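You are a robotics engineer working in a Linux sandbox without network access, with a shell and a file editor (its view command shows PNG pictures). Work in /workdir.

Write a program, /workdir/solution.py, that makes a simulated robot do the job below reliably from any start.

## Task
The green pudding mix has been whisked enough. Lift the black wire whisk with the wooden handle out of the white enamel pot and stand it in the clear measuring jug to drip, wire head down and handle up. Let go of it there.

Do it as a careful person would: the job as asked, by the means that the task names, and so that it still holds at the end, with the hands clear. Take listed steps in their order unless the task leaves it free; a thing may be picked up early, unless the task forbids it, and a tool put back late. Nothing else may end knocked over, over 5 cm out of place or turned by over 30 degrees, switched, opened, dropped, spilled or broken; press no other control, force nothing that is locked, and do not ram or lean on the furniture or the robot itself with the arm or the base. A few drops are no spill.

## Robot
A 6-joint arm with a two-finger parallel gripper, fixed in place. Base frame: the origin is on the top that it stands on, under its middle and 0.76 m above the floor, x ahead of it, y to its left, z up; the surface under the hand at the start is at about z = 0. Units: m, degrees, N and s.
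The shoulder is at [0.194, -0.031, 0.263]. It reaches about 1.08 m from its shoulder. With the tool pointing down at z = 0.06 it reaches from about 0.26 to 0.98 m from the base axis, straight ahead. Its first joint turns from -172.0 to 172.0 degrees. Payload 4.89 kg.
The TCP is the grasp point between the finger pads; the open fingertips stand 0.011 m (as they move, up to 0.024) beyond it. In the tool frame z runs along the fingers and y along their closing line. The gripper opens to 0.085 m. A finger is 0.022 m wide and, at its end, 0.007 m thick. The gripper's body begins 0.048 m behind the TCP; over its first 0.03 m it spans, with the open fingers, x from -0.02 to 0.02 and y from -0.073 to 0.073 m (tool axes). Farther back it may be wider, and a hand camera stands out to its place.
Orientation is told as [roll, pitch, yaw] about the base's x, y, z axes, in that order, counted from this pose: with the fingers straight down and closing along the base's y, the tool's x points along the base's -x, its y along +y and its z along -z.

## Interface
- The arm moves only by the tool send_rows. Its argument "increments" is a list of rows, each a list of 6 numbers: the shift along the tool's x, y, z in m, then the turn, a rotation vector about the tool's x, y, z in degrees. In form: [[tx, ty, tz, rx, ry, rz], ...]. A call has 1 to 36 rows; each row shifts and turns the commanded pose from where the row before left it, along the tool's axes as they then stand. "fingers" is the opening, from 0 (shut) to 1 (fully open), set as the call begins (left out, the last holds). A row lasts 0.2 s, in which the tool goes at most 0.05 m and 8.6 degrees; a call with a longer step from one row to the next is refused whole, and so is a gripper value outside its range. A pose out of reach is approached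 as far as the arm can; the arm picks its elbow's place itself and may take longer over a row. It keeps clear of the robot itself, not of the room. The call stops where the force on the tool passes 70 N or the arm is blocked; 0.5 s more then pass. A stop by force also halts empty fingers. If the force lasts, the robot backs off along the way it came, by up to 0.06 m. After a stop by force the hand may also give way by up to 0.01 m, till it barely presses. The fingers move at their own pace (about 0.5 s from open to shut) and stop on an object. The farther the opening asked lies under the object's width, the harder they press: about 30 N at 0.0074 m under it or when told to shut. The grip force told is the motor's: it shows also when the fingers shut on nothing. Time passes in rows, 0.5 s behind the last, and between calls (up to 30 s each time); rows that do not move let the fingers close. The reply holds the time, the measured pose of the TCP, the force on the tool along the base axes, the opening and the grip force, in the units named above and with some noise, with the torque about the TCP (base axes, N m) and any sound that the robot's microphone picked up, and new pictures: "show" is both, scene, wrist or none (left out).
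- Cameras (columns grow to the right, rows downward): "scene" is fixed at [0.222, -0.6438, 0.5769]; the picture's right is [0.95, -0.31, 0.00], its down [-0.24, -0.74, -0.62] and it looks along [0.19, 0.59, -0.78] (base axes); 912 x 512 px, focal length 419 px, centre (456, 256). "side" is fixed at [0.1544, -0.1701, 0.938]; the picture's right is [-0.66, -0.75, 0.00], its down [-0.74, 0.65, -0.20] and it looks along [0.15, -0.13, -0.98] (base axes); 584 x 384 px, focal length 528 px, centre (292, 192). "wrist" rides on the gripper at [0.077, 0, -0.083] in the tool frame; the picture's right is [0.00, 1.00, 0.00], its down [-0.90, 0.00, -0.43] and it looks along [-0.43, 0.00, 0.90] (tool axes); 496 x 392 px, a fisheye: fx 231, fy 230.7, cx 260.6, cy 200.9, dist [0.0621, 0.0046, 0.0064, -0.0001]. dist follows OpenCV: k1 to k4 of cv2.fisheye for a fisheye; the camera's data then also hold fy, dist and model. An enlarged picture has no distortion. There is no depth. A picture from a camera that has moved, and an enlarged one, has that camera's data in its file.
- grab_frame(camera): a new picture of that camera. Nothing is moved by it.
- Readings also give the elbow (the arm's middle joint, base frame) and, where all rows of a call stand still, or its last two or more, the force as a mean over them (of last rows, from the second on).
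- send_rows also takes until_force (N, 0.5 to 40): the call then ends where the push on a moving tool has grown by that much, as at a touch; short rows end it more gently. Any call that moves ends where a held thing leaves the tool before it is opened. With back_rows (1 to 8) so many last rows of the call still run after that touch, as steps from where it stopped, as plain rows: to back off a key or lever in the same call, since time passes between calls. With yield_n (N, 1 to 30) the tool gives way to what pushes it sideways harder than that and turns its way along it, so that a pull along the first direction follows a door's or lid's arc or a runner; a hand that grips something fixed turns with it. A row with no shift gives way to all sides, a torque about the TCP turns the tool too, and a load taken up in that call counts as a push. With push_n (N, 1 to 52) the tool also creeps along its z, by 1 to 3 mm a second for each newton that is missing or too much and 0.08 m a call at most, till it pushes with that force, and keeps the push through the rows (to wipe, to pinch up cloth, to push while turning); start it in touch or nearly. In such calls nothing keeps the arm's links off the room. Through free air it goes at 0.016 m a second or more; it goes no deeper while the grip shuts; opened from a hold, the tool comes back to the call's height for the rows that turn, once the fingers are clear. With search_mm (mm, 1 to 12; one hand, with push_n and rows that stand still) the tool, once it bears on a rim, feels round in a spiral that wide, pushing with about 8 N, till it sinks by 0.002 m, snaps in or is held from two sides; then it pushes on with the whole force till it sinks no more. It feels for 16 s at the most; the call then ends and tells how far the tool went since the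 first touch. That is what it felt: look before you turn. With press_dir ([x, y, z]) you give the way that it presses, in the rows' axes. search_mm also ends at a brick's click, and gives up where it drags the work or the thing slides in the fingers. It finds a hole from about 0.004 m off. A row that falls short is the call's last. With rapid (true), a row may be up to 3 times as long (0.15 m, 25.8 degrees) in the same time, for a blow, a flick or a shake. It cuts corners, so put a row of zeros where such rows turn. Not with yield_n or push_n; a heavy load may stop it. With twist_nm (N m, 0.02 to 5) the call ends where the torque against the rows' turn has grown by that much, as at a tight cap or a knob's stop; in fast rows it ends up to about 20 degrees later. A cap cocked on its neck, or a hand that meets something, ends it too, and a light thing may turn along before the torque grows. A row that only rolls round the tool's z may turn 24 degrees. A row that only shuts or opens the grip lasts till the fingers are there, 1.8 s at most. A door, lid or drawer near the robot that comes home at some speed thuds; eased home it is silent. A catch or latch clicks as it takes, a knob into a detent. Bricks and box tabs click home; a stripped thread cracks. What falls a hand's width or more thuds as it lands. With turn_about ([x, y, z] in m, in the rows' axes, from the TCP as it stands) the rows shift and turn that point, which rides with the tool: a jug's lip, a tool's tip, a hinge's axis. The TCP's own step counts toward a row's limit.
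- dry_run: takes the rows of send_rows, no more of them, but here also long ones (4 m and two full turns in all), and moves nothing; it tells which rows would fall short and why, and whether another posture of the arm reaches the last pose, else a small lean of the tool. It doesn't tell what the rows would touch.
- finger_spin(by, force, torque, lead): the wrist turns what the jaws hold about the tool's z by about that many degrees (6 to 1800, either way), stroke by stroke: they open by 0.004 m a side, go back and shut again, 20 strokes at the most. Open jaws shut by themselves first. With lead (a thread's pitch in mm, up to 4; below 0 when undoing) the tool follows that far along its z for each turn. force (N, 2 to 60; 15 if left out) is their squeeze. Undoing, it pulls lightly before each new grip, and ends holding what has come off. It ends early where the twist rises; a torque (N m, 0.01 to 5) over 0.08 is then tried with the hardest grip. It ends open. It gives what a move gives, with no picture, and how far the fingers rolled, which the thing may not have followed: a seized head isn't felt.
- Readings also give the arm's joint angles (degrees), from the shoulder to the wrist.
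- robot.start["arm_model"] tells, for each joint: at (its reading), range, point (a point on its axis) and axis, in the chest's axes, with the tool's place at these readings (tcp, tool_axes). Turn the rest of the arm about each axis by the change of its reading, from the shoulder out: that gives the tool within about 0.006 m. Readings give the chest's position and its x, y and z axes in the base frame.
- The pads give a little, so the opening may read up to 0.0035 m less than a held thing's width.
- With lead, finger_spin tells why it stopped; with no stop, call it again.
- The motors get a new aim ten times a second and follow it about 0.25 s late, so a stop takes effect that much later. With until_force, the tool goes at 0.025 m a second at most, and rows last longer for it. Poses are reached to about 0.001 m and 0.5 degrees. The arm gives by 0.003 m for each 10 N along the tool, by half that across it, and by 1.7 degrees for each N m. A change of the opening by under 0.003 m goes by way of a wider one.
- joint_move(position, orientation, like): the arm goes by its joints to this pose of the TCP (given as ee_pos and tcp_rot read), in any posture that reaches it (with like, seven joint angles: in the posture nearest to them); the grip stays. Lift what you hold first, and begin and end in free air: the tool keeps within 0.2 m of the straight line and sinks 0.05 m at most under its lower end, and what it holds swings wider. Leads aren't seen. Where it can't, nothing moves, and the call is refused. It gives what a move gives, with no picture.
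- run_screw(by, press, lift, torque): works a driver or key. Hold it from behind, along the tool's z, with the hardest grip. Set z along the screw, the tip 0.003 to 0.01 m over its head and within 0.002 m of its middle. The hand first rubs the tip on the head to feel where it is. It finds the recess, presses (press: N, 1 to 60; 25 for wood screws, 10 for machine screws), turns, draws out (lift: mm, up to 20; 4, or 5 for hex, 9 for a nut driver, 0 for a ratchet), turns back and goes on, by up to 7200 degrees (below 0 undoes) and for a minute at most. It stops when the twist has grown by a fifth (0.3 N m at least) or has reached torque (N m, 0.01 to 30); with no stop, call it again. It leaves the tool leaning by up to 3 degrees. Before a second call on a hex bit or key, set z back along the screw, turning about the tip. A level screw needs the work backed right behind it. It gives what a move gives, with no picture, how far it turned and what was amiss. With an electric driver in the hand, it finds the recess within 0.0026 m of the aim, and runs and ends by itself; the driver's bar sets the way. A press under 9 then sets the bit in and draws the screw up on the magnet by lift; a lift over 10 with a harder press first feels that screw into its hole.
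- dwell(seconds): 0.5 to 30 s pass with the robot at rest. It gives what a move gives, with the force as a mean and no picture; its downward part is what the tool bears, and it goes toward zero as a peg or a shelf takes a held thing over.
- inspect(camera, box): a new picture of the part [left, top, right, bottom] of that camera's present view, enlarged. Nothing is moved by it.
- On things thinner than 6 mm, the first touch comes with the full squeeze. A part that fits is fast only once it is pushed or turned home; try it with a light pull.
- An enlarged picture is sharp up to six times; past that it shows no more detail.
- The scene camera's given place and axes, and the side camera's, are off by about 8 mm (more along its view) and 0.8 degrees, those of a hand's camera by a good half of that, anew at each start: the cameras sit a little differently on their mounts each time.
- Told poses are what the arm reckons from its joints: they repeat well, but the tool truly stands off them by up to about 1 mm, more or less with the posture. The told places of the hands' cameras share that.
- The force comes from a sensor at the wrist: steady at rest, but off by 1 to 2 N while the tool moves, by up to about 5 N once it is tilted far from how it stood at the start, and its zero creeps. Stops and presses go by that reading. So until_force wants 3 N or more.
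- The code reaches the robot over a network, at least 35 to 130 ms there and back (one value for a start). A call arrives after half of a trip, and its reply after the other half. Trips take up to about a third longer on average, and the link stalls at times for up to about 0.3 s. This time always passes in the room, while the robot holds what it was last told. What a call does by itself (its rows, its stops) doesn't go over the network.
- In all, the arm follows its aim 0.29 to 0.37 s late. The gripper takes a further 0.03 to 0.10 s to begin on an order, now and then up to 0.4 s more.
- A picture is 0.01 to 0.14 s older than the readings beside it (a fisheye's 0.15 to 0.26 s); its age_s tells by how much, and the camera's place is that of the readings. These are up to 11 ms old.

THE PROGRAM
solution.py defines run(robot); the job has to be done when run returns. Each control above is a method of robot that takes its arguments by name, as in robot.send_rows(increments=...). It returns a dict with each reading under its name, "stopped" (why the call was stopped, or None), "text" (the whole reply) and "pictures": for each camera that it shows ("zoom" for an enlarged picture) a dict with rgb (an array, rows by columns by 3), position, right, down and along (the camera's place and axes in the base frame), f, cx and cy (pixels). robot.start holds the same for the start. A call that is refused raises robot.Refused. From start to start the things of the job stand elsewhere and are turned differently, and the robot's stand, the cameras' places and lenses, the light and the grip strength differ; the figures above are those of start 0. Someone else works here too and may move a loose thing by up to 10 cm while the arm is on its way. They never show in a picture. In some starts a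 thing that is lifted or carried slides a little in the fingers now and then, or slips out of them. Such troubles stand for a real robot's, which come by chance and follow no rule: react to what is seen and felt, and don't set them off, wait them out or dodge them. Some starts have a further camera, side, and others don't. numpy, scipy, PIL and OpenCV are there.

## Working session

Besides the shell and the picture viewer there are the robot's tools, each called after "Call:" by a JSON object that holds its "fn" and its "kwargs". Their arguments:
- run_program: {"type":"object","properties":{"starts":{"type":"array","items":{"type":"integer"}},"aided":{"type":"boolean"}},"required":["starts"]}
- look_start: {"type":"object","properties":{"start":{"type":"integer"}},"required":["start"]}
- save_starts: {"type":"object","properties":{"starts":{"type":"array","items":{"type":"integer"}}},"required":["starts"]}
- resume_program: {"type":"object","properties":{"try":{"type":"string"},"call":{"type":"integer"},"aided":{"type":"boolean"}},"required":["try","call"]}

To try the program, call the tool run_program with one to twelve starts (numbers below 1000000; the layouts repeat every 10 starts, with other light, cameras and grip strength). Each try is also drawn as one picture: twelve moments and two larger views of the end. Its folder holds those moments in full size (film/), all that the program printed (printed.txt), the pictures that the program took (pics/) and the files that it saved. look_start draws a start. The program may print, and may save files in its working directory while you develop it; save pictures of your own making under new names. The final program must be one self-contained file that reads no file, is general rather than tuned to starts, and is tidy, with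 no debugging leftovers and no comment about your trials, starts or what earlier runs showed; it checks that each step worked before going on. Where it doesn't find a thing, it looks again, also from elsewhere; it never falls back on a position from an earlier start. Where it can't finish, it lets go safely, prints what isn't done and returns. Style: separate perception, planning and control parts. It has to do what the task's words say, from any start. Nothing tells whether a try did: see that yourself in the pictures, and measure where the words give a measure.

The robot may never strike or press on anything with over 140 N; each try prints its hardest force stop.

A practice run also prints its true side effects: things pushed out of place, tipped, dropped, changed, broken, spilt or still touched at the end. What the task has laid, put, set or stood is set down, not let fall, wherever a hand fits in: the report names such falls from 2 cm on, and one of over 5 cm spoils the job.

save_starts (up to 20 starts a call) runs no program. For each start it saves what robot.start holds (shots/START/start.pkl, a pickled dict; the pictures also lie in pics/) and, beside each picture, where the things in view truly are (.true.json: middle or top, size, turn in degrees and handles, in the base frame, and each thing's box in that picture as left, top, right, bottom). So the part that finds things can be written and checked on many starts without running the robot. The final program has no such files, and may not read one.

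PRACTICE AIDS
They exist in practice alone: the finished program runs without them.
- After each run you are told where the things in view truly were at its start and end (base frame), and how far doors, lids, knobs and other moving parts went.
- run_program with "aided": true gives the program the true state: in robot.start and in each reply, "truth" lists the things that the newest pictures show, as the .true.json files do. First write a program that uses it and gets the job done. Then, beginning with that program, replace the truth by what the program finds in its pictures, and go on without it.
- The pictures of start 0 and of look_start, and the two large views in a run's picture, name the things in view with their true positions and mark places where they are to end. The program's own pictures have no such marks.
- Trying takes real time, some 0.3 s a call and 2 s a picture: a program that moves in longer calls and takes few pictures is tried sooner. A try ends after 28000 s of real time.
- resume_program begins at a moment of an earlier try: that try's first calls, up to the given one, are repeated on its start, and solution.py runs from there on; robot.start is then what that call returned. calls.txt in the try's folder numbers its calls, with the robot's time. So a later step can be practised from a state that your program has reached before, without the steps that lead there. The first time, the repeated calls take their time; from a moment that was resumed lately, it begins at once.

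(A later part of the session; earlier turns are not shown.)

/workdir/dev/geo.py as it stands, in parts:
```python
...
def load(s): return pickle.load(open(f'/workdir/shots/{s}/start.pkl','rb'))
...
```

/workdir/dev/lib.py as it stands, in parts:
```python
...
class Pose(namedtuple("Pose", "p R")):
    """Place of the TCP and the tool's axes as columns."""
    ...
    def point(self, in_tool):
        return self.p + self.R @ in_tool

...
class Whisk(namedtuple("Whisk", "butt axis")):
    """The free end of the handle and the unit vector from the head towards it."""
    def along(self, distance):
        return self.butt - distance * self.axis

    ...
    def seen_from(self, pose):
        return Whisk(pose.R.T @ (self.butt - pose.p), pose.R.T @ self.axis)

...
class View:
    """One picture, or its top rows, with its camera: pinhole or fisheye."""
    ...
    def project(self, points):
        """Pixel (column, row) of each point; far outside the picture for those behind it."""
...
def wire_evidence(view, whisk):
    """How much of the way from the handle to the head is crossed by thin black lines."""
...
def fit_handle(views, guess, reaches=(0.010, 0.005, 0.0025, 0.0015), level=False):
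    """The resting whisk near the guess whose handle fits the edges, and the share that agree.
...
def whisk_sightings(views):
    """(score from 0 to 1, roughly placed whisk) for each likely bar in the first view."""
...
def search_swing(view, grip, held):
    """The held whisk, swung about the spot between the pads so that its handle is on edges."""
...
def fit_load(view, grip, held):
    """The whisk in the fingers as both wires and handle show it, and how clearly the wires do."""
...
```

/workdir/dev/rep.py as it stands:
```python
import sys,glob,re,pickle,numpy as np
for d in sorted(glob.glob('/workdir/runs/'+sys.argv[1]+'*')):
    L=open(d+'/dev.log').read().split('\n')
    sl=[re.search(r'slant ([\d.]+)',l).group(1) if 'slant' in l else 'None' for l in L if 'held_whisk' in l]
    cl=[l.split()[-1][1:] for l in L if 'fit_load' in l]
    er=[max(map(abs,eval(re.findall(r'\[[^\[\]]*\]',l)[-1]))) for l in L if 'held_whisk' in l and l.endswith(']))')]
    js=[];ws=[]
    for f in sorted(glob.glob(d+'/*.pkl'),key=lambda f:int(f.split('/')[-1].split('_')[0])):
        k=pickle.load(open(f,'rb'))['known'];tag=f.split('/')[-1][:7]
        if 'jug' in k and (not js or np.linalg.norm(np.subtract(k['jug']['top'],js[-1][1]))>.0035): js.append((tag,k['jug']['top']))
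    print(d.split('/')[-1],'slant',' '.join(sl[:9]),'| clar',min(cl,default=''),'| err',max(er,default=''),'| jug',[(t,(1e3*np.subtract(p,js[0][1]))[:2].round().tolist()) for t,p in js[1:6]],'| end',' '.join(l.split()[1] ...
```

Call:
{"fn": "run_program", "kwargs": {"starts": [415,938,1121,1132,1143,1154,1166,1177,1109,1110], "aided": true}}

```text
start 415: the program ran to its end; ended at 200 s after 126 calls; force stops 0; side effects: none; picture: runs/028_start415/film.png
truly, at the start (base frame, m): whisk middle [0.234, -0.695, 0.083], turned 113.0 degrees; jug top [0.129, -0.337, 0.004], turned -130.0 degrees; measuring jug middle [0.12, -0.348, 0.073], turned -130.0 degrees; spoon middle [0.433, -0.638, 0.009], turned 138.0 degrees
truly, at the end (base frame, m): whisk middle [0.084, -0.34, 0.141], turned -178.0 degrees; jug top [0.13, -0.337, 0.004], turned -130.0 degrees; measuring jug middle [0.12, -0.348, 0.073], turned -130.0 degrees
truly, parts that move: agar box flap turns from 0 (shut) to 150 (open) degrees: -0 at the start, -0 to -0 on the way, -0 at the end; agar box flap turns from 0 (shut) to 150 (open) degrees: -0 at the start, -0 to -0 on the way, -0 at the end; agar box flap turns from 0 (shut) to 150 (open) degrees: 110 at the start, 110 to 110 on the way, 110 at the end
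Setback: the whisk is not in the fingers.
Setback: the grip did not suit the jug, so the whisk is back in the pot.
Done: the whisk stands in the jug, head down, and the hand is clear.

start 938: the program ran to its end; ended at 389 s after 193 calls; force stops 0; side effects: whisk was dropped, not set down; picture: runs/028_start938/film.png
truly, at the start (base frame, m): whisk middle [0.499, 0.279, 0.083], turned -157.0 degrees; jug top [0.296, 0.133, 0.004], turned -126.0 degrees; spoon middle [0.442, 0.477, 0.009], turned -132.0 degrees; enamel pot middle [0.554, 0.328, 0.046], turned -135.0 degrees; measuring jug middle [0.287, 0.121, 0.073], turned -126.0 degrees
truly, at the end (base frame, m): whisk middle [0.292, 0.013, 0.024], turned -135.0 degrees; jug top [0.296, 0.133, 0.004], turned -126.0 degrees; measuring jug middle [0.287, 0.121, 0.073], turned -126.0 degrees; enamel pot middle [0.555, 0.328, 0.046], turned -135.0 degrees; spoon middle [0.442, 0.477, 0.009], turned -132.0 degrees
Setback: the whisk is not in the fingers.
Setback: the arm cannot get at the handle.
Setback: the arm cannot get at the handle.
Setback: the arm cannot get at the handle.
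Setback: the arm cannot get at the handle.
Setback: the arm cannot get at the handle.
Setback: the arm cannot get at the handle.
Not done: the whisk has not been stood in the jug.

start 1121: the program ran to its end; ended at 274 s after 154 calls; force stops 0; side effects: none; picture: runs/028_start1121/film.png
truly, at the start (base frame, m): whisk middle [0.532, 0.245, 0.083], turned -157.0 degrees; jug top [0.281, 0.285, 0.004], turned -135.0 degrees; measuring jug middle [0.27, 0.275, 0.073], turned -135.0 degrees; spoon middle [0.475, 0.444, 0.009], turned -132.0 degrees
truly, at the end (base frame, m): whisk middle [0.284, 0.244, 0.134], turned -95.0 degrees; jug top [0.281, 0.285, 0.004], turned -135.0 degrees; measuring jug middle [0.27, 0.275, 0.073], turned -135.0 degrees; enamel pot middle [0.588, 0.295, 0.046], turned -135.0 degrees
truly, parts that move: dial turns from 0 (shut) to 355 (open) degrees: 0 at the start, 0 to 0 on the way, 0 at the end
Setback: the whisk is not in the fingers.
Setback: the grip did not suit the jug, so the whisk is back in the pot.
Setback: the grip did not suit the jug, so the whisk is back in the pot.
Done: the whisk stands in the jug, head down, and the hand is clear.

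start 1132: the program ran to its end; ended at 263 s after 153 calls; force stops 0; side effects: none; picture: runs/028_start1132/film.png
truly, at the start (base frame, m): whisk middle [0.517, 0.261, 0.083], turned -157.0 degrees; jug top [0.265, 0.301, 0.004], turned -135.0 degrees; measuring jug middle [0.255, 0.29, 0.073], turned -135.0 degrees; spoon middle [0.46, 0.46, 0.009], turned -132.0 degrees; enamel pot middle [0.572, 0.311, 0.046], turned -135.0 degrees
truly, at the end (base frame, m): whisk middle [0.27, 0.264, 0.141], turned -74.0 degrees; jug top [0.262, 0.302, 0.004], turned -134.0 degrees; measuring jug middle [0.252, 0.291, 0.073], turned -134.0 degrees
truly, parts that move: dial turns from 0 (shut) to 355 (open) degrees: 0 at the start, 0 to 0 on the way, 0 at the end; agar box flap turns from 0 (shut) to 150 (open) degrees: -0 at the start, -0 to -0 on the way, -0 at the end
Setback: the whisk is not in the fingers.
Setback: the grip did not suit the jug, so the whisk is back in the pot.
Setback: the grip did not suit the jug, so the whisk is back in the pot.
Done: the whisk stands in the jug, head down, and the hand is clear.

start 1143: the program ran to its end; ended at 76 s after 51 calls; force stops 0; side effects: none; picture: runs/028_start1143/film.png
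truly, at the start (base frame, m): whisk middle [0.448, 0.013, 0.083], turned -67.0 degrees; jug top [0.577, -0.215, 0.004], turned -131.0 degrees; enamel pot middle [0.399, 0.068, 0.046], turned -45.0 degrees; measuring jug middle [0.567, -0.226, 0.073], turned -131.0 degrees; spoon middle [0.25, -0.044, 0.009], turned -42.0 degrees; red pudding cup middle [0.679, 0.13, 0.023], turned -11.0 degrees; orange pudding cup middle [0.615, 0.2, 0.023], turned -28.0 degrees; yellow pudding cup middle [0.546, 0.263, 0.023], turned -45.0 degrees; dial middle [0.817, -0.06, 0.048], turned to 0.0 degrees (shut 0.0, open 355.0); lid middle [0.849, -0.205, 0.194], turned -70.0 degrees; lid middle [0.859, 0.089, 0.201], turned -45.0 degrees; kitchen timer middle [0.817, -0.06, 0.017], turned -45.0 degrees; lid middle [0.484, 0.364, 0.087], turned -33.0 degrees
truly, at the end (base frame, m): whisk middle [0.543, -0.231, 0.133], turned -150.0 degrees; jug top [0.578, -0.215, 0.004], turned -131.0 degrees; measuring jug middle [0.568, -0.226, 0.073], turned -131.0 degrees; lid middle [0.849, -0.205, 0.194], turned -70.0 degrees; kitchen scale middle [0.69, -0.35, 0.009], turned -45.0 degrees
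truly, parts that move: dial turns from 0 (shut) to 355 (open) degrees: 0 at the start, 0 to 0 on the way, 0 at the end; kitchen scale tare button slides from 0 (shut) to 2 (open) mm: -0 at the start, -0 to -0 on the way, -0 at the end
Setback: the whisk is not in the fingers.
Done: the whisk stands in the jug, head down, and the hand is clear.

start 1154: the program ran to its end; ended at 187 s after 112 calls; force stops 0; side effects: none; picture: runs/028_start1154/film.png
truly, at the start (base frame, m): whisk middle [0.199, -0.579, 0.083], turned 113.0 degrees; jug top [0.079, -0.286, 0.004], turned -8.0 degrees; spoon middle [0.397, -0.522, 0.009], turned 138.0 degrees
truly, at the end (base frame, m): whisk middle [0.024, -0.575, 0.017], turned 78.0 degrees; jug top [0.079, -0.286, 0.004], turned -8.0 degrees; measuring jug middle [0.094, -0.288, 0.073], turned -8.0 degrees; spoon middle [0.397, -0.522, 0.009], turned 138.0 degrees
truly, parts that move: agar box flap turns from 0 (shut) to 150 (open) degrees: -0 at the start, -0 to -0 on the way, -0 at the end
Setback: the whisk is not in the fingers.
Setback: the arm cannot get at the handle.
Setback: the arm cannot get at the handle.
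Setback: the arm cannot get at the handle.
Setback: the arm cannot get at the handle.
Setback: the arm cannot get at the handle.
Setback: the arm cannot get at the handle.
Not done: the whisk has not been stood in the jug.

start 1166: the program ran to its end; ended at 222 s after 124 calls; force stops 0; side effects: none; picture: runs/028_start1166/film.png
truly, at the start (base frame, m): whisk middle [0.672, 0.211, 0.083], turned -157.0 degrees; jug top [0.43, 0.007, 0.004], turned 145.0 degrees; measuring jug middle [0.418, 0.015, 0.073], turned 145.0 degrees; red pudding cup middle [0.625, -0.184, 0.023], turned -101.0 degrees; orange pudding cup middle [0.694, -0.12, 0.023], turned -118.0 degrees; lid middle [0.583, -0.364, 0.201], turned -135.0 degrees; yellow pudding cup middle [0.758, -0.051, 0.023], turned -135.0 degrees; long life milk carton middle [0.583, -0.364, 0.102], turned -135.0 degrees; lid middle [0.859, 0.011, 0.087], turned -123.0 degrees; white pudding cup middle [0.748, -0.202, 0.023], turned -67.0 degrees; dial middle [0.435, -0.322, 0.048], turned to 0.0 degrees (shut 0.0, open 355.0); purple pudding cup middle [0.685, -0.271, 0.023], turned -50.0 degrees; lid middle [0.29, -0.353, 0.194], turned -160.0 degrees; blue pudding cup middle [0.817, -0.138, 0.023], turned -84.0 degrees; kitchen timer middle [0.435, -0.322, 0.017], turned -135.0 degrees; pandan essence bottle middle [0.859, 0.011, 0.045], turned -123.0 degrees
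truly, at the end (base frame, m): whisk middle [0.393, -0.003, 0.139], turned -158.0 degrees; jug top [0.431, 0.007, 0.004], turned 145.0 degrees; measuring jug middle [0.419, 0.015, 0.073], turned 145.0 degrees
truly, parts that move: dial turns from 0 (shut) to 355 (open) degrees: 0 at the start, 0 to 0 on the way, 0 at the end; agar box flap turns from 0 (shut) to 150 (open) degrees: -0 at the start, -0 to -0 on the way, -0 at the end; agar box flap turns from 0 (shut) to 150 (open) degrees: -0 at the start, -0 to -0 on the way, -0 at the end; agar box flap turns from 0 (shut) to 150 (open) degrees: 110 at the start, 110 to 110 on the way, 110 at the end
Setback: the whisk is not in the fingers.
Setback: the grip did not suit the jug, so the whisk is back in the pot.
Done: the whisk stands in the jug, head down, and the hand is clear.

start 1177: the program ran to its end; ended at 106 s after 65 calls; force stops 0; side effects: none; picture: runs/028_start1177/film.png
truly, at the start (base frame, m): whisk middle [0.219, -0.559, 0.083], turned 113.0 degrees; jug top [0.141, -0.285, 0.004], turned -131.0 degrees; blue pudding cup middle [-0.139, -0.817, 0.023], turned -174.0 degrees; white pudding cup middle [-0.202, -0.748, 0.023], turned -157.0 degrees; orange pudding cup middle [-0.12, -0.694, 0.023], turned 152.0 degrees; yellow pudding cup middle [-0.051, -0.758, 0.023], turned 135.0 degrees; agar box flap middle [-0.068, -0.931, 0.092], turned to 110.0 degrees (shut 0.0, open 150.0); lid middle [0.011, -0.859, 0.087], turned 147.0 degrees; red pudding cup middle [-0.184, -0.625, 0.023], turned 169.0 degrees; purple pudding cup middle [-0.272, -0.684, 0.023], turned -140.0 degrees; pandan essence bottle middle [0.011, -0.859, 0.045], turned 147.0 degrees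; empty agar box middle [-0.053, -0.916, 0.038], turned 135.0 degrees; lid middle [-0.364, -0.583, 0.201], turned 135.0 degrees; lid middle [0.011, -0.979, 0.064], turned 135.0 degrees; long life milk carton middle [-0.364, -0.583, 0.102], turned 135.0 degrees; salt jar middle [0.011, -0.979, 0.034], turned 135.0 degrees
truly, at the end (base frame, m): whisk middle [0.182, -0.281, 0.132], turned 11.0 degrees; jug top [0.141, -0.285, 0.004], turned -131.0 degrees; measuring jug middle [0.132, -0.296, 0.073], turned -131.0 degrees
truly, parts that move: agar box flap turns from 0 (shut) to 150 (open) degrees: 110 at the start, 110 to 110 on the way, 110 at the end; agar box flap turns from 0 (shut) to 150 (open) degrees: -0 at the start, -0 to -0 on the way, -0 at the end; agar box flap turns from 0 (shut) to 150 (open) degrees: 110 at the start, 110 to 110 on the way, 110 at the end
Setback: the jug has been moved.
Setback: the whisk is not in the fingers.
Done: the whisk stands in the jug, head down, and the hand is clear.

start 1109: the program ran to its end; ended at 142 s after 86 calls; force stops 0; side effects: none; picture: runs/028_start1109/film.png
truly, at the start (base frame, m): whisk middle [0.15, 0.383, 0.083], turned -22.0 degrees; jug top [0.52, 0.192, 0.004], turned -119.0 degrees; measuring jug middle [0.513, 0.179, 0.073], turned -119.0 degrees; kitchen scale middle [0.735, 0.24, 0.009], turned 0.0 degrees; kitchen scale tare button middle [0.79, 0.154, 0.019], slid to -0.0 (shut 0.0, open 0.002)
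truly, at the end (base frame, m): whisk middle [0.552, 0.172, 0.133], turned -34.0 degrees; jug top [0.52, 0.193, 0.004], turned -119.0 degrees; measuring jug middle [0.512, 0.18, 0.073], turned -119.0 degrees
truly, parts that move: kitchen scale tare button slides from 0 (shut) to 2 (open) mm: -0 at the start, -0 to -0 on the way, -0 at the end; agar box flap turns from 0 (shut) to 150 (open) degrees: -0 at the start, -0 to 110 on the way, 110 at the end; agar box flap turns from 0 (shut) to 150 (open) degrees: 110 at the start, 110 to 110 on the way, 110 at the end; agar box flap turns from 0 (shut) to 150 (open) degrees: -0 at the start, -0 to -0 on the way, -0 at the end; dial turns from 0 (shut) to 355 (open) degrees: 0 at the start, 0 to 0 on the way, 0 at the end
Setback: the whisk is not in the fingers.
Done: the whisk stands in the jug, head down, and the hand is clear.

start 1110: the program ran to its end; ended at 214 s after 126 calls; force stops 0; side effects: none; picture: runs/028_start1110/film.png
truly, at the start (base frame, m): whisk middle [0.326, -0.075, 0.083], turned -112.0 degrees; jug top [0.242, -0.437, 0.004], turned -94.0 degrees; measuring jug middle [0.241, -0.452, 0.073], turned -94.0 degrees; kitchen scale middle [0.24, -0.735, 0.009], turned -90.0 degrees; kitchen scale tare button middle [0.154, -0.79, 0.019], slid to -0.0 (shut 0.0, open 0.002); lid middle [0.455, -0.745, 0.194], turned -115.0 degrees; coconut milk bottle middle [0.455, -0.745, 0.099], turned -115.0 degrees
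truly, at the end (base frame, m): whisk middle [0.206, -0.453, 0.133], turned -151.0 degrees; jug top [0.243, -0.437, 0.004], turned -94.0 degrees; measuring jug middle [0.242, -0.451, 0.073], turned -94.0 degrees
truly, parts that move: kitchen scale tare button slides from 0 (shut) to 2 (open) mm: -0 at the start, -0 to -0 on the way, -0 at the end; agar box flap turns from 0 (shut) to 150 (open) degrees: -0 at the start, -0 to -0 on the way, -0 at the end; agar box flap turns from 0 (shut) to 150 (open) degrees: -0 at the start, -0 to -0 on the way, -0 at the end; agar box flap turns from 0 (shut) to 150 (open) degrees: 110 at the start, 110 to 110 on the way, 110 at the end; dial turns from 0 (shut) to 355 (open) degrees: 0 at the start, 0 to 0 on the way, 0 at the end
Setback: the whisk is not in the fingers.
Setback: the grip did not suit the jug, so the whisk is back in the pot.
Done: the whisk stands in the jug, head down, and the hand is clear.
```

```bash
cd /workdir; python3 dev/rep.py 028; grep -v '  move' runs/028_start1154/dev.log | head -40; echo; cut -c1-190 runs/028_start1177/dev.log | sed -n 18,50p
```

```text
028_start1109 slant 24.4 24.4 24.4 24.4 24.4 | clar .17 | err 3.3 | jug [] | end s23.8/.94 t23.6/.91 t23.7/.89 s26.2/.93 t26.1/.98 t26.2/.96 s57.0/.75 ["phase ('pick_up', 4, 0.35)", 'Setback: the whisk is not in the fingers.']
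028_start1110 slant 105.0 105.0 21.5 21.5 21.5 21.5 21.5 | clar .03 | err 18.0 | jug [] | end s22.9/.83 t22.8/.91 t22.8/.74 s-50.8/.59 t-50.8/.48 t-50.9/.49 s24.9/.88 t25.0/.94 t25.0/.77 s58.4/.87 ["phase ('pick_up', 4, 0.95)", 'Setback: the whisk is not in the fingers.', 'Setback: the grip did not suit the jug, so the whisk is back in the pot.']
028_start1121 slant 40.7 104.7 104.7 105.2 105.2 29.3 29.4 29.3 29.4 | clar .04 | err 20.2 | jug [] | end s23.5/.88 t23.4/.57 t23.3/.62 s-39.3/.62 t-39.3/.61 t-39.3/.56 s-52.3/.68 t-52.2/.59 t-52.1/.50 s26.9/.92 t26.6/.93 t26.7/.70 s55.4/.81 ["phase ('bring_to_jug', 1, 0.5)", 'Setback: the whisk is not in the fingers.', 'Setback: the grip did not suit the jug, so the whisk is back in the pot.', 'Setback: the grip did not suit the jug, so the whisk is back in the pot.']
028_start1132 slant 42.0 99.0 99.0 105.5 105.5 33.1 33.2 33.2 33.2 | clar .02 | err 36.3 | jug [] | end s23.7/.94 t23.6/.85 t23.7/.74 s-4.6/.43 t-4.6/.96 t-4.6/.87 s-42.5/.63 t-42.4/.65 t-42.3/.54 s23.7/.98 t23.8/.91 t23.8/.59 s62.3/.95 ["phase ('bring_to_jug', 1, 0.95)", 'Setback: the whisk is not in the fingers.', 'Setback: the grip did not suit the jug, so the whisk is back in the pot.', 'Setback: the grip did not suit the jug, so the whisk is back in the pot.']
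028_start1143 slant 29.4 29.3 | clar .18 | err 2.7 | jug [] | end s24.1/.88 t23.9/.89 t24.1/.91 s58.4/.94 ["phase ('lower_into_jug', 1, 0.95)", 'Setback: the whisk is not in the fingers.']
028_start1154 slant  | clar  | err  | jug [] | end s24.0/.90 t24.0/.85 t24.0/.77 s17.9/.81 s17.9/.73 s17.9/.86 s17.6/.83 s18.0/.90 s17.9/.81 ["phase ('pick_up', 4, 0.65)", 'Setback: the whisk is not in the fingers.', 'Setback: the arm cannot get at the handle.', 'Setback: the arm cannot get at the handle.', 'Setback: the arm cannot get at the handle.', 'Setback: the arm cannot get at the handle.', 'Setback: the arm cannot get at the handle.', 'Setback: the arm cannot get at the handle.', 'Not done: the whisk has not been stood in the jug.']
028_start1166 slant 33.5 105.0 105.0 35.8 35.9 35.8 35.8 35.7 | clar .02 | err 4.2 | jug [] | end s23.1/.88 t22.9/.91 t22.9/.82 s-40.2/.60 t-40.1/.72 t-40.2/.59 s24.3/.93 t24.1/.96 t24.2/.88 s60.2/.83 ["phase ('bring_to_jug', 1, 0.25)", 'Setback: the whisk is not in the fingers.', 'Setback: the grip did not suit the jug, so the whisk is back in the pot.']
028_start1177 slant 42.8 42.8 42.8 42.8 42.8 42.8 | clar .05 | err 4.6 | jug [] | end s24.8/.83 t24.6/.91 t24.8/.96 s57.7/.95 ["phase ('lower_into_jug', 3, 0.5)", 'Setback: the jug has been moved.', 'Setback: the whisk is not in the fingers.']
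028_start415 slant 95.0 87.0 87.0 36.1 36.1 36.1 36.1 36.1 | clar .02 | err 5.5 | jug [] | end s24.7/.96 t24.6/.85 t24.7/.98 s-4.6/.49 t-4.7/.63 t-4.7/.56 s24.8/.91 t24.8/.94 t24.9/.79 s62.6/.79 ["phase ('pick_up', 4, 0.95)", 'Setback: the whisk is not in the fingers.', 'Setback: the grip did not suit the jug, so the whisk is back in the pot.']
028_start938 slant 34.8 | clar .13 | err 5.5 | jug [] | end s24.2/.87 t24.0/.91 t24.0/.76 sX/.00 s-4.6/.52 s-4.7/.61 s-4.7/.62 sX/.00 s-4.7/.49 s-4.7/.59 s-4.7/.64 ["phase ('bring_to_jug', 1, 0.95)", 'Setback: the whisk is not in the fingers.', 'Setback: the arm cannot get at the handle.', 'Setback: the arm cannot get at the handle.', 'Setback: the arm cannot get at the handle.', 'Setback: the arm cannot get at the handle.', 'Setback: the arm cannot get at the handle.', 'Setback: the arm cannot get at the handle.', 'Not done: the whisk has not been stood in the jug.']
PRINT phase ('pick_up', 4, 0.65)
01 mount_offset 0.2s [4.2, 1.8, 0.6]
03 sight_whisk 0.4s ('elev 22.4', [8.6, -0.4, -4.0], ([0.199, -0.579, 0.083], 113.0, 25))
04 mount_offset 0.3s [3.9, 2.1, 1.2]
05 mount_offset 0.4s [3.9, 2.4, 1.2]
05 survey_whisk 1.2s (('elev 24.0', [2.1, -0.6, -2.8], ([0.199, -0.579, 0.083], 113.0, 25)), 'agree 0.90')
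05 sight_jug 2.6s ([0.085, -0.294], [5.8, -7.5])
06 locate_jug 0.1s ([0.079, -0.285], [0.3, 1.0])
07 track_whisk 0.2s (('elev 24.0', [1.1, -0.8, -2.8], ([0.199, -0.579, 0.083], 113.0, 25)), 'agree 0.85')
07 locate_jug 0.1s None
09 sight_jug 0.2s ([0.082, -0.295], [2.8, -8.5])
10 track_whisk 0.2s (('elev 24.0', [0.9, -0.7, -2.7], ([0.199, -0.579, 0.083], 113.0, 25)), 'agree 0.77')
PRINT Setback: the whisk is not in the fingers.
13 sight_whisk 0.5s ('elev -4.4', [14.9, -1.2, 3.4], ([0.024, -0.575, 0.017], 78.0, 125))
15 survey_whisk 2.3s (('elev 17.9', [794.0, -601.0, 56.5], ([0.024, -0.575, 0.017], 78.0, 125)), 'agree 0.81')
15 sight_jug 2.2s ([0.084, -0.293], [5.2, -7.3])
16 locate_jug 0.1s ([0.079, -0.287], [-0.3, -0.8])
PRINT Setback: the arm cannot get at the handle.
19 sight_whisk 0.6s ('elev -5.7', [18.1, -2.9, 12.4], ([0.024, -0.575, 0.017], 78.0, 125))
21 survey_whisk 2.5s (('elev 17.9', [761.0, -661.2, 51.6], ([0.024, -0.575, 0.017], 78.0, 125)), 'agree 0.73')
21 sight_jug 2.4s ([0.084, -0.293], [5.2, -7.3])
22 locate_jug 0.1s ([0.079, -0.287], [-0.3, -0.8])
PRINT Setback: the arm cannot get at the handle.
25 sight_whisk 0.7s ('elev -4.4', [15.0, -1.2, 3.4], ([0.024, -0.575, 0.017], 78.0, 125))
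27 survey_whisk 2.7s (('elev 17.9', [761.5, -659.6, 52.0], ([0.024, -0.575, 0.017], 78.0, 125)), 'agree 0.86')
27 sight_jug 2.7s ([0.084, -0.293], [5.2, -7.3])
28 locate_jug 0.1s ([0.079, -0.287], [-0.3, -0.8])
PRINT Setback: the arm cannot get at the handle.
31 sight_whisk 0.8s ('elev -5.7', [15.8, -0.8, 5.5], ([0.024, -0.575, 0.017], 78.0, 125))
33 survey_whisk 2.1s (('elev 17.6', [801.3, -608.6, 53.4], ([0.024, -0.575, 0.017], 78.0, 125)), 'agree 0.83')
33 sight_jug 2.1s ([0.084, -0.293], [5.2, -7.3])
34 locate_jug 0.1s ([0.079, -0.287], [-0.3, -0.8])
PRINT Setback: the arm cannot get at the handle.
37 sight_whisk 0.8s ('elev -4.4', [15.2, -1.3, 3.4], ([0.024, -0.575, 0.017], 78.0, 125))
39 survey_whisk 2.7s (('elev 18.0', [760.0, -658.6, 52.6], ([0.024, -0.575, 0.017], 78.0, 125)), 'agree 0.90')
39 sight_jug 2.6s ([0.084, -0.293], [5.2, -7.3])
40 locate_jug 0.1s ([0.079, -0.287], [-0.3, -0.8])
PRINT Setback: the arm cannot get at the handle.
43 sight_whisk 0.7s ('elev -4.4', [15.0, -0.8, 3.5], ([0.024, -0.575, 0.017], 78.0, 125))
45 survey_whisk 2.1s (('elev 17.9', [761.2, -659.6, 51.6], ([0.024, -0.575, 0.017], 78.0, 125)), 'agree 0.81')

  move pick_up 6 t 38.9 [0.1887, -0.4335, 0.1892] F [0.9, -0.1, 0.5] gap 0.0521  
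  move pick_up 14 t 42.3 [0.1808, -0.4673, 0.1288] F [1.4, 0.1, 0.3] gap 0.0521  
08 track_whisk 0.1s (('elev 24.8', [0.7, -0.5, -0.3], ([0.219, -0.559, 0.083], 113.0, 25)), 'agree 0.96')
  move pick_up 1 t 44.4 [0.1813, -0.4663, 0.1289] F [0.3, -0.5, 0.2] gap 0.0521  
  move pick_up 3 t 45.9 [0.1813, -0.4662, 0.129] F [1.0, 0.2, 0.9] gap 0.0243  
  move pick_up 18 t 50.1 [0.1992, -0.5104, 0.4124] F [0.4, -0.2, -1.0] gap 0.0243  
09 fit_load 0.5s clarity 0.18
09 held_whisk 0.6s ([-26.5, -0.5, -27.8], 'slant 42.8', 'tip', [178.7, 1.1, 193.7], ('elev 47.2', [1.4, -0.3, -0.9]))
09 plan_placing 0.2s Placing(yaw=165, lean_to=165, first_lean=np.float64(21.40807580006894), stand_off=array([ 0.04648801, -0.09969386,  0.        ]))
  move bring_to_jug 14 t 55.5 [0.111, -0.3646, 0.4347] F [-0.6, -0.8, -0.7] gap 0.0243  
10 fit_load 0.5s clarity 0.18
10 held_whisk 0.6s ([-26.3, -0.5, -27.9], 'slant 42.8', 'tip', [178.7, 0.5, 193.8], ('elev 68.6', [1.0, 0.3, -1.4]))
10 locate_jug 0.1s ([0.143, -0.289], [1.6, -4.2])
  move lower_into_jug 10 t 60.0 [0.1421, -0.29, 0.4388] F [-0.2, -1.6, -0.4] gap 0.0243  
11 fit_load 0.6s clarity 0.05
11 held_whisk 0.7s ([-26.3, -0.5, -27.9], 'slant 42.8', 'tip', [178.7, 0.5, 193.8], ('elev 89.7', [0.1, 1.0, -0.9]))
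11 locate_jug 0.1s None
13 sight_jug 0.2s ([0.171, -0.271], [30.1, 14.3])
PRINT Setback: the jug has been moved.
13 plan_placing 0.2s Placing(yaw=135, lean_to=135, first_lean=np.float64(21.376712291456524), stand_off=array([-0.00958713, -0.10958142,  0.        ]))
  move bring_to_jug 11 t 65.3 [0.1074, -0.3276, 0.4341] F [-0.1, -0.5, -0.7] gap 0.0243  
14 fit_load 0.6s clarity 0.05
14 held_whisk 0.7s ([-26.3, -0.5, -27.9], 'slant 42.8', 'tip', [178.7, 0.5, 193.8], ('elev 68.6', [0.3, 1.4, 1.0]))
14 locate_jug 0.1s ([0.142, -0.29], [0.6, -5.2])
14 plan_placing 0.2s Placing(yaw=-180, lean_to=-180, first_lean=np.float64(21.376712291456524), stand_off=array([ 0.07070664, -0.08426489,  0.        ]))
  move bring_to_jug 12 t 70.5 [0.1363, -0.3751, 0.4346] F [-0.3, -0.6, -1.0] gap 0.0243  
15 fit_load 0.5s clarity 0.05
15 held_whisk 0.6s ([-26.3, -0.5, -27.9], 'slant 42.8', 'tip', [178.7, 0.5, 193.8], ('elev 68.6', [-0.4, 1.1, 1.5]))
15 locate_jug 0.1s ([0.144, -0.29], [3.1, -4.7])
  move lower_into_jug 10 t 74.9 [0.1439, -0.2908, 0.4393] F [-0.7, -2.0, -0.5] gap 0.0239  
16 fit_load 0.6s clarity 0.06
16 held_whisk 0.7s ([-26.3, -0.5, -27.9], 'slant 42.8', 'tip', [178.7, 0.5, 193.8], ('elev 89.7', [-2.0, 0.8, 4.6]))
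16 locate_jug 0.1s None
```

```bash
cd /workdir; grep -v '  move' runs/028_start1121/dev.log | cut -c1-170 | sed -n 12,80p
```

```text
09 fit_load 0.6s clarity 0.15
09 held_whisk 0.6s ([-22.7, 0.3, -33.8], 'slant 40.7', 'tip', [174.1, -1.9, 195.2], ('elev 49.2', [0.8, 0.4, -1.9]))
09 plan_placing 0.2s Placing(yaw=-90, lean_to=-90, first_lean=np.float64(20.34206410164136), stand_off=array([0.08426489, 0.07070664, 0.        ]))
PRINT Setback: the whisk is not in the fingers.
12 sight_whisk 0.5s ('elev 66.6', [-9.4, -14.4, 57.9], ([0.475, 0.161, 0.08], -133.0, 132))
14 survey_whisk 1.1s (('elev -39.3', [-12.7, -7.5, 22.5], ([0.475, 0.161, 0.08], -133.0, 132)), 'agree 0.62')
14 sight_jug 2.2s ([0.276, 0.292], [-5.0, 7.3])
15 locate_jug 0.1s ([0.28, 0.289], [-0.5, 3.8])
16 track_whisk 0.1s (('elev -39.3', [-8.1, -10.4, 22.4], ([0.475, 0.161, 0.08], -133.0, 132)), 'agree 0.61')
16 locate_jug 0.1s ([0.285, 0.285], [4.0, 0.3])
17 track_whisk 0.2s (('elev -39.3', [-2.6, -1.5, 22.4], ([0.475, 0.161, 0.08], -133.0, 132)), 'agree 0.56')
18 fit_load 0.4s clarity 0.05
18 held_whisk 0.6s ([-87.0, 0.9, 23.1], 'slant 104.7', 'tip', [205.0, -5.8, -53.6], ('elev 23.7', [10.9, 17.6, 12.0]))
18 plan_placing 0.0s None
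19 fit_load 0.5s clarity 0.08
19 held_whisk 0.6s ([-87.0, 0.9, 23.1], 'slant 104.7', 'tip', [205.0, -5.8, -53.6], ('elev 23.0', [12.0, 16.3, 12.7]))
PRINT Setback: the grip did not suit the jug, so the whisk is back in the pot.
22 sight_whisk 0.3s ('elev 57.1', [-46.8, 19.7, 23.6], ([0.525, 0.194, 0.108], -141.0, 129))
24 survey_whisk 1.7s (('elev -52.3', [-15.4, -8.7, 7.2], ([0.525, 0.194, 0.108], -141.0, 129)), 'agree 0.68')
24 sight_jug 2.7s ([0.276, 0.292], [-5.0, 7.3])
25 locate_jug 0.1s ([0.28, 0.287], [-0.5, 1.8])
26 track_whisk 0.1s (('elev -52.2', [-10.4, -15.0, 7.2], ([0.525, 0.194, 0.108], -141.0, 129)), 'agree 0.59')
26 locate_jug 0.1s ([0.285, 0.289], [4.0, 4.3])
27 track_whisk 0.2s (('elev -52.1', [-9.0, -16.4, 7.0], ([0.525, 0.194, 0.108], -141.0, 129)), 'agree 0.50')
28 fit_load 0.7s clarity 0.04
28 held_whisk 0.8s ([-86.9, -0.5, 23.4], 'slant 105.2', 'tip', [204.5, 3.1, -55.7], ('elev 24.1', [5.1, 2.1, 20.2]))
28 plan_placing 0.0s None
29 fit_load 0.6s clarity 0.05
29 held_whisk 0.7s ([-86.9, -0.5, 23.4], 'slant 105.2', 'tip', [204.5, 3.1, -55.7], ('elev 23.4', [4.5, 3.8, 20.0]))
PRINT Setback: the grip did not suit the jug, so the whisk is back in the pot.
32 sight_whisk 0.4s ('elev 19.9', [-17.1, 12.4, -10.7], ([0.536, 0.224, 0.085], -138.0, 93))
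34 survey_whisk 1.2s (('elev 26.9', [0.1, 2.8, -1.4], ([0.536, 0.224, 0.085], -138.0, 93)), 'agree 0.92')
34 sight_jug 2.6s ([0.276, 0.292], [-5.0, 7.3])
35 locate_jug 0.1s ([0.28, 0.289], [-0.5, 3.8])
36 track_whisk 0.3s (('elev 26.6', [1.6, 3.5, -0.9], ([0.536, 0.224, 0.085], -138.0, 93)), 'agree 0.93')
36 locate_jug 0.1s ([0.285, 0.287], [4.0, 2.3])
37 track_whisk 0.2s (('elev 26.7', [1.6, 4.1, -0.9], ([0.536, 0.224, 0.085], -138.0, 93)), 'agree 0.70')
38 fit_load 0.6s clarity 0.20
38 held_whisk 0.7s ([-14.6, -0.4, -33.4], 'slant 29.3', 'tip', [133.3, -0.3, 229.9], ('elev 60.8', [-0.0, 3.2, -1.6]))
38 plan_placing 0.2s Placing(yaw=-120, lean_to=-80, first_lean=np.float64(14.66241617479416), stand_off=array([0.10832885, 0.0191013 , 0.        ]))
39 fit_load 0.5s clarity 0.20
39 held_whisk 0.6s ([-14.7, -0.1, -32.1], 'slant 29.4', 'tip', [133.5, -0.4, 231.0], ('elev 75.3', [-0.9, 2.1, -3.1]))
39 locate_jug 0.1s ([0.281, 0.287], [-0.0, 2.3])
40 fit_load 0.7s clarity 0.18
40 held_whisk 0.8s ([-14.2, -0.2, -33.9], 'slant 29.3', 'tip', [133.4, -0.3, 229.6], ('elev 89.7', [-1.3, 1.6, -2.2]))
40 locate_jug 0.1s ([0.281, 0.286], [0.5, 0.8])
41 fit_load 0.7s clarity 0.20
41 held_whisk 0.8s ([-14.6, -0.1, -33.0], 'slant 29.4', 'tip', [133.4, -0.3, 230.3], ('elev 89.7', [-0.9, 1.7, -3.0]))
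41 locate_jug 0.1s ([0.281, 0.288], [0.5, 2.8])
42 fit_load 0.6s clarity 0.20
42 held_whisk 0.7s ([-14.9, -0.1, -32.8], 'slant 29.4', 'tip', [133.5, -0.4, 230.3], ('elev 89.7', [-1.7, 1.4, -3.2]))
42 locate_jug 0.1s ([0.281, 0.288], [0.5, 2.8])
43 locate_jug 0.1s ([0.281, 0.288], [0.5, 2.8])
44 survey_whisk 1.1s (('elev 55.4', [-0.3, 4.2, 1.8], ([0.284, 0.244, 0.134], -95.0, 111)), 'agree 0.81')
PRINT Done: the whisk stands in the jug, head down, and the hand is clear.
```

```bash
cd /workdir/dev; cat > t_show.py <<'E'
import pickle,sys,glob,numpy as np,cv2
ims=[]
for a in sys.argv[1:]:
    run,n=a.split(':')
    f=glob.glob(f'/workdir/runs/{run}/{n}_*.pkl')[0]
    r=pickle.load(open(f,'rb'))
    im=np.asarray(list(r['pictures'].values())[0]['rgb']).astype(np.uint8)
    ims.append(cv2.resize(im,(int(im.shape[1]*450/im.shape[0]),450)))
rows=[np.hstack(ims[i:i+3]) for i in range(0,len(ims),3)]
W=max(r.shape[1] for r in rows)
cv2.imwrite('v.png',np.vstack([np.pad(r,((0,0),(0,W-r.shape[1]),(0,0))) for r in rows])[...,::-1])
E
python3 t_show.py 028_start1154:14 028_start1154:15 028_start1177:10 028_start1177:11 028_start1177:14 028_start1177:13
```

```text
(no output)
```

View /workdir/dev/v.png

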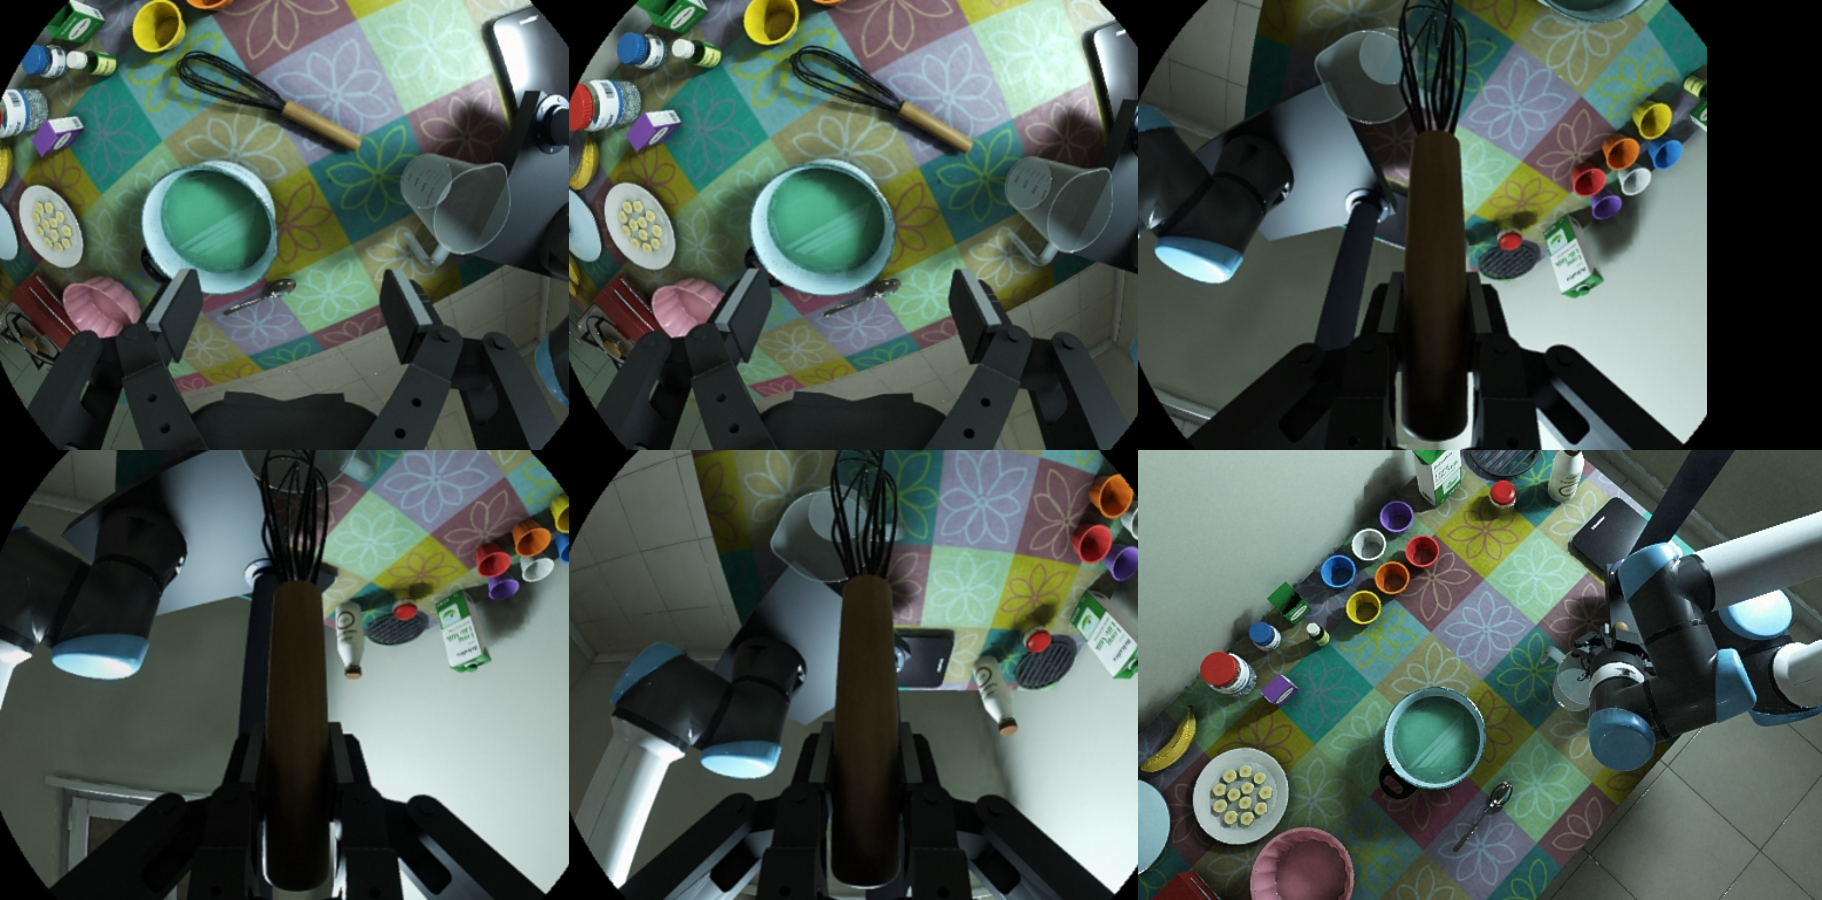

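```bash
cd /workdir/dev; cat > t_dbg.py <<'E'
import pickle,sys,glob,numpy as np,lib
def load(run,n,off=None):
    r=pickle.load(open(glob.glob(f'/workdir/runs/{run}/{n}_*.pkl')[0],'rb'))
    pose=lib.Pose(*r['state']['pose']); off=r['state']['offset'] if off is None else off; pic=r['pictures']['wrist']
    palm=lib.View(pic,off).project(pose.point([0.022,0,-lib.PALM_DEPTH]))
    return r,pose,lib.View(pic,off,rows=int(palm[1]))
if __name__=='__main__':
    r,p,v2=load('028_start1154','15'); _,_,v1=load('028_start1154','14')
    views=[v1,v2]; exp=lib.Whisk(*r['state']['whisk']); t=r['known']['whisk']
    gs=[(1,exp)]+[(s,w) for pair in (views,views[::-1]) for s,w in lib.whisk_sightings(pair) if s>.1]
    for s,g in gs:
        w,a=lib.fit_handle(views,g)
        print('%.2f'%s,g.butt.round(3),'->',w.butt.round(3),round(w.elevation,1),(1e3*(w.along(.15)-t['centre'])).round(),'agree %.2f'%a,'wires',[round(lib.wire_evidence(v,w),2) for v in views],'hover %.3f'%w.hovering)
    for n in ('10','11','14','15','16'):
        r,p,v=load('028_start1177',n); held=lib.Whisk(*r['state']['held'])
        rough=lib.search_swing(v,p,held)
        for g in (rough,held):
            w,c=lib.fit_load(v,p,g); w=w.seen_from(p)
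            print(n,'prior %.1f'%g.slant,'-> %.1f'%w.slant,(1e3*w.butt).round(1),'clar %.2f'%c)
E
python3 t_dbg.py
```

```text
1.00 [ 0.069 -0.43   0.009] -> [ 0.066 -0.431  0.012] -10.4 [15. -1. 22.] agree 0.39 wires [np.float32(0.74), np.float32(0.69)] hover -0.000
0.49 [ 0.057 -0.431  0.002] -> [ 0.056 -0.429  0.011] -11.4 [ 3.  2. 24.] agree 0.69 wires [np.float32(0.73), np.float32(0.69)] hover -0.001
0.21 [ 0.683 -1.138  0.112] -> [ 0.694 -1.138  0.11 ] 15.0 [ 806. -615.   54.] agree 0.65 wires [np.float32(0.72), np.float32(0.68)] hover 0.007
0.14 [ 0.71  -1.092  0.116] -> [ 0.699 -1.094  0.125] 20.1 [ 745. -641.   56.] agree 0.65 wires [np.float32(0.55), np.float32(0.64)] hover -0.001
0.48 [ 0.059 -0.433  0.009] -> [ 0.056 -0.429  0.011] -11.5 [ 3.  2. 24.] agree 0.68 wires [np.float32(0.73), np.float32(0.69)] hover -0.001
0.15 [ 0.68  -1.137  0.114] -> [ 0.681 -1.135  0.12 ] 17.9 [ 794. -601.   56.] agree 0.80 wires [np.float32(0.7), np.float32(0.56)] hover 0.004
0.16 [ 0.706 -1.092  0.118] -> [ 0.695 -1.091  0.127] 20.7 [ 741. -637.   57.] agree 0.61 wires [np.float32(0.52), np.float32(0.6)] hover -0.002
10 prior 42.0 -> 42.8 [-26.3  -0.5 -27.9] clar 0.18
10 prior 42.8 -> 39.9 [-17.    0.6 -17.8] clar 0.06
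11 prior 45.0 -> 38.3 [-10.8  -1.3 -12.4] clar 0.05
11 prior 42.8 -> 37.6 [ -9.   -1.3 -14.1] clar 0.05
14 prior 45.0 -> 37.2 [ -7.9  -1.6 -10.9] clar 0.05
14 prior 42.8 -> 37.3 [ -8.4  -1.5 -10.5] clar 0.05
15 prior 45.0 -> 38.3 [ -9.   -1.6 -10.6] clar 0.05
15 prior 42.8 -> 41.2 [-21.3  -0.6 -28.6] clar 0.19
16 prior 48.0 -> 47.1 [-37.9   1.2 -27.9] clar 0.06
16 prior 42.8 -> 46.9 [-37.3   1.2 -29.8] clar 0.05
```

```bash
cd /workdir/dev; cat t_sw2.py | head -60; ls ../runs | sed 's/_start.*//' | uniq -c | tr '\n' ' '
```

```text
from t_st import *
from PIL import Image
def swung(held, degrees):
    pivot = held.along(held.butt @ held.axis)
    R = turn([0, 1, 0], degrees)
    return Whisk(pivot + R @ (held.butt - pivot), R @ held.axis)
def handle_merit(view, grip, held):
    points, outward = handle_outline(held.carried_by(grip), view.position)
    inside, outside = view.sample(view.wood, view.project(points + np.array([-0.0015, 0.0015])[:, None, None] * outward))
    return np.sum(inside - outside)
def handle_merit2(view, grip, held):
    whisk = held.carried_by(grip)
    edges, normals, weights = find_edges(view, whisk, 0.0012)
    return weights.sum()
def frames(prefix):
    for r in sorted(glob.glob('/workdir/runs/'+prefix+'*')):
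        fs=sorted(glob.glob(r+'/*.pkl'),key=lambda f:int(f.split('/')[-1].split('_')[0]))
        for i,f in enumerate(fs):
            if 'wrist' not in f: continue
            d=pickle.load(open(f,'rb')); st=d['state']
            if not st['held']: continue
            t=d['known']['whisk'] if 'whisk' in d['seen'] else None
            if t is None and i+1<len(fs):
                n=pickle.load(open(fs[i+1],'rb')); t=n['known']['whisk'] if 'whisk' in n['seen'] else None
            if t is None: continue
            pose=Pose(*st['pose']); held=Whisk(*st['held']); pivot=held.along(held.butt@held.axis)
            c=pose.R.T@(t['centre']-pose.p)-pivot
            yield f.split('/')[-2][-6:]+'_'+f.split('/')[-1][:2], vw(d), pose, held, np.degrees(np.arctan2(c[0],c[2]))
if __name__=='__main__':
    ims=[]
    for name,v,pose,held,true in frames(sys.argv[1]):
        trials=[swung(held,d) for d in np.arange(24,112,3)-held.slant]
        out=[]
        for f in (handle_merit,handle_merit2):
            m=np.array([f(v,pose,t) for t in trials]); out.append('%3.0f (%.1f; at prior %.1f)'%(trials[m.argmax()].slant,m.max(),f(v,pose,held)))
        w,c=fit_load(v,pose,held)
        print(name,'prior %.0f true %.0f'%(held.slant,true),*out,'fit %.0f %.2f'%(w.seen_from(pose).slant,c))
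        ims.append(cv2.resize(np.clip(v.rgb,0,255).astype(np.uint8),(248,190)))
    ims=ims[:30]; ims+= [0*ims[0]]*(-len(ims)%6)
    Image.fromarray(np.vstack([np.hstack(ims[i:i+6]) for i in range(0,len(ims),6)])).save('v.png')
      1 002       1 003       6 004       3 006       8 007       1 008      12 009      12 010       8 011      12 012       6 013       8 014      10 015      10 016       8 017       8 018       1 019       1 020       2 021      12 022      10 023      10 024       1 025       1 026       6 027      10 028 
```

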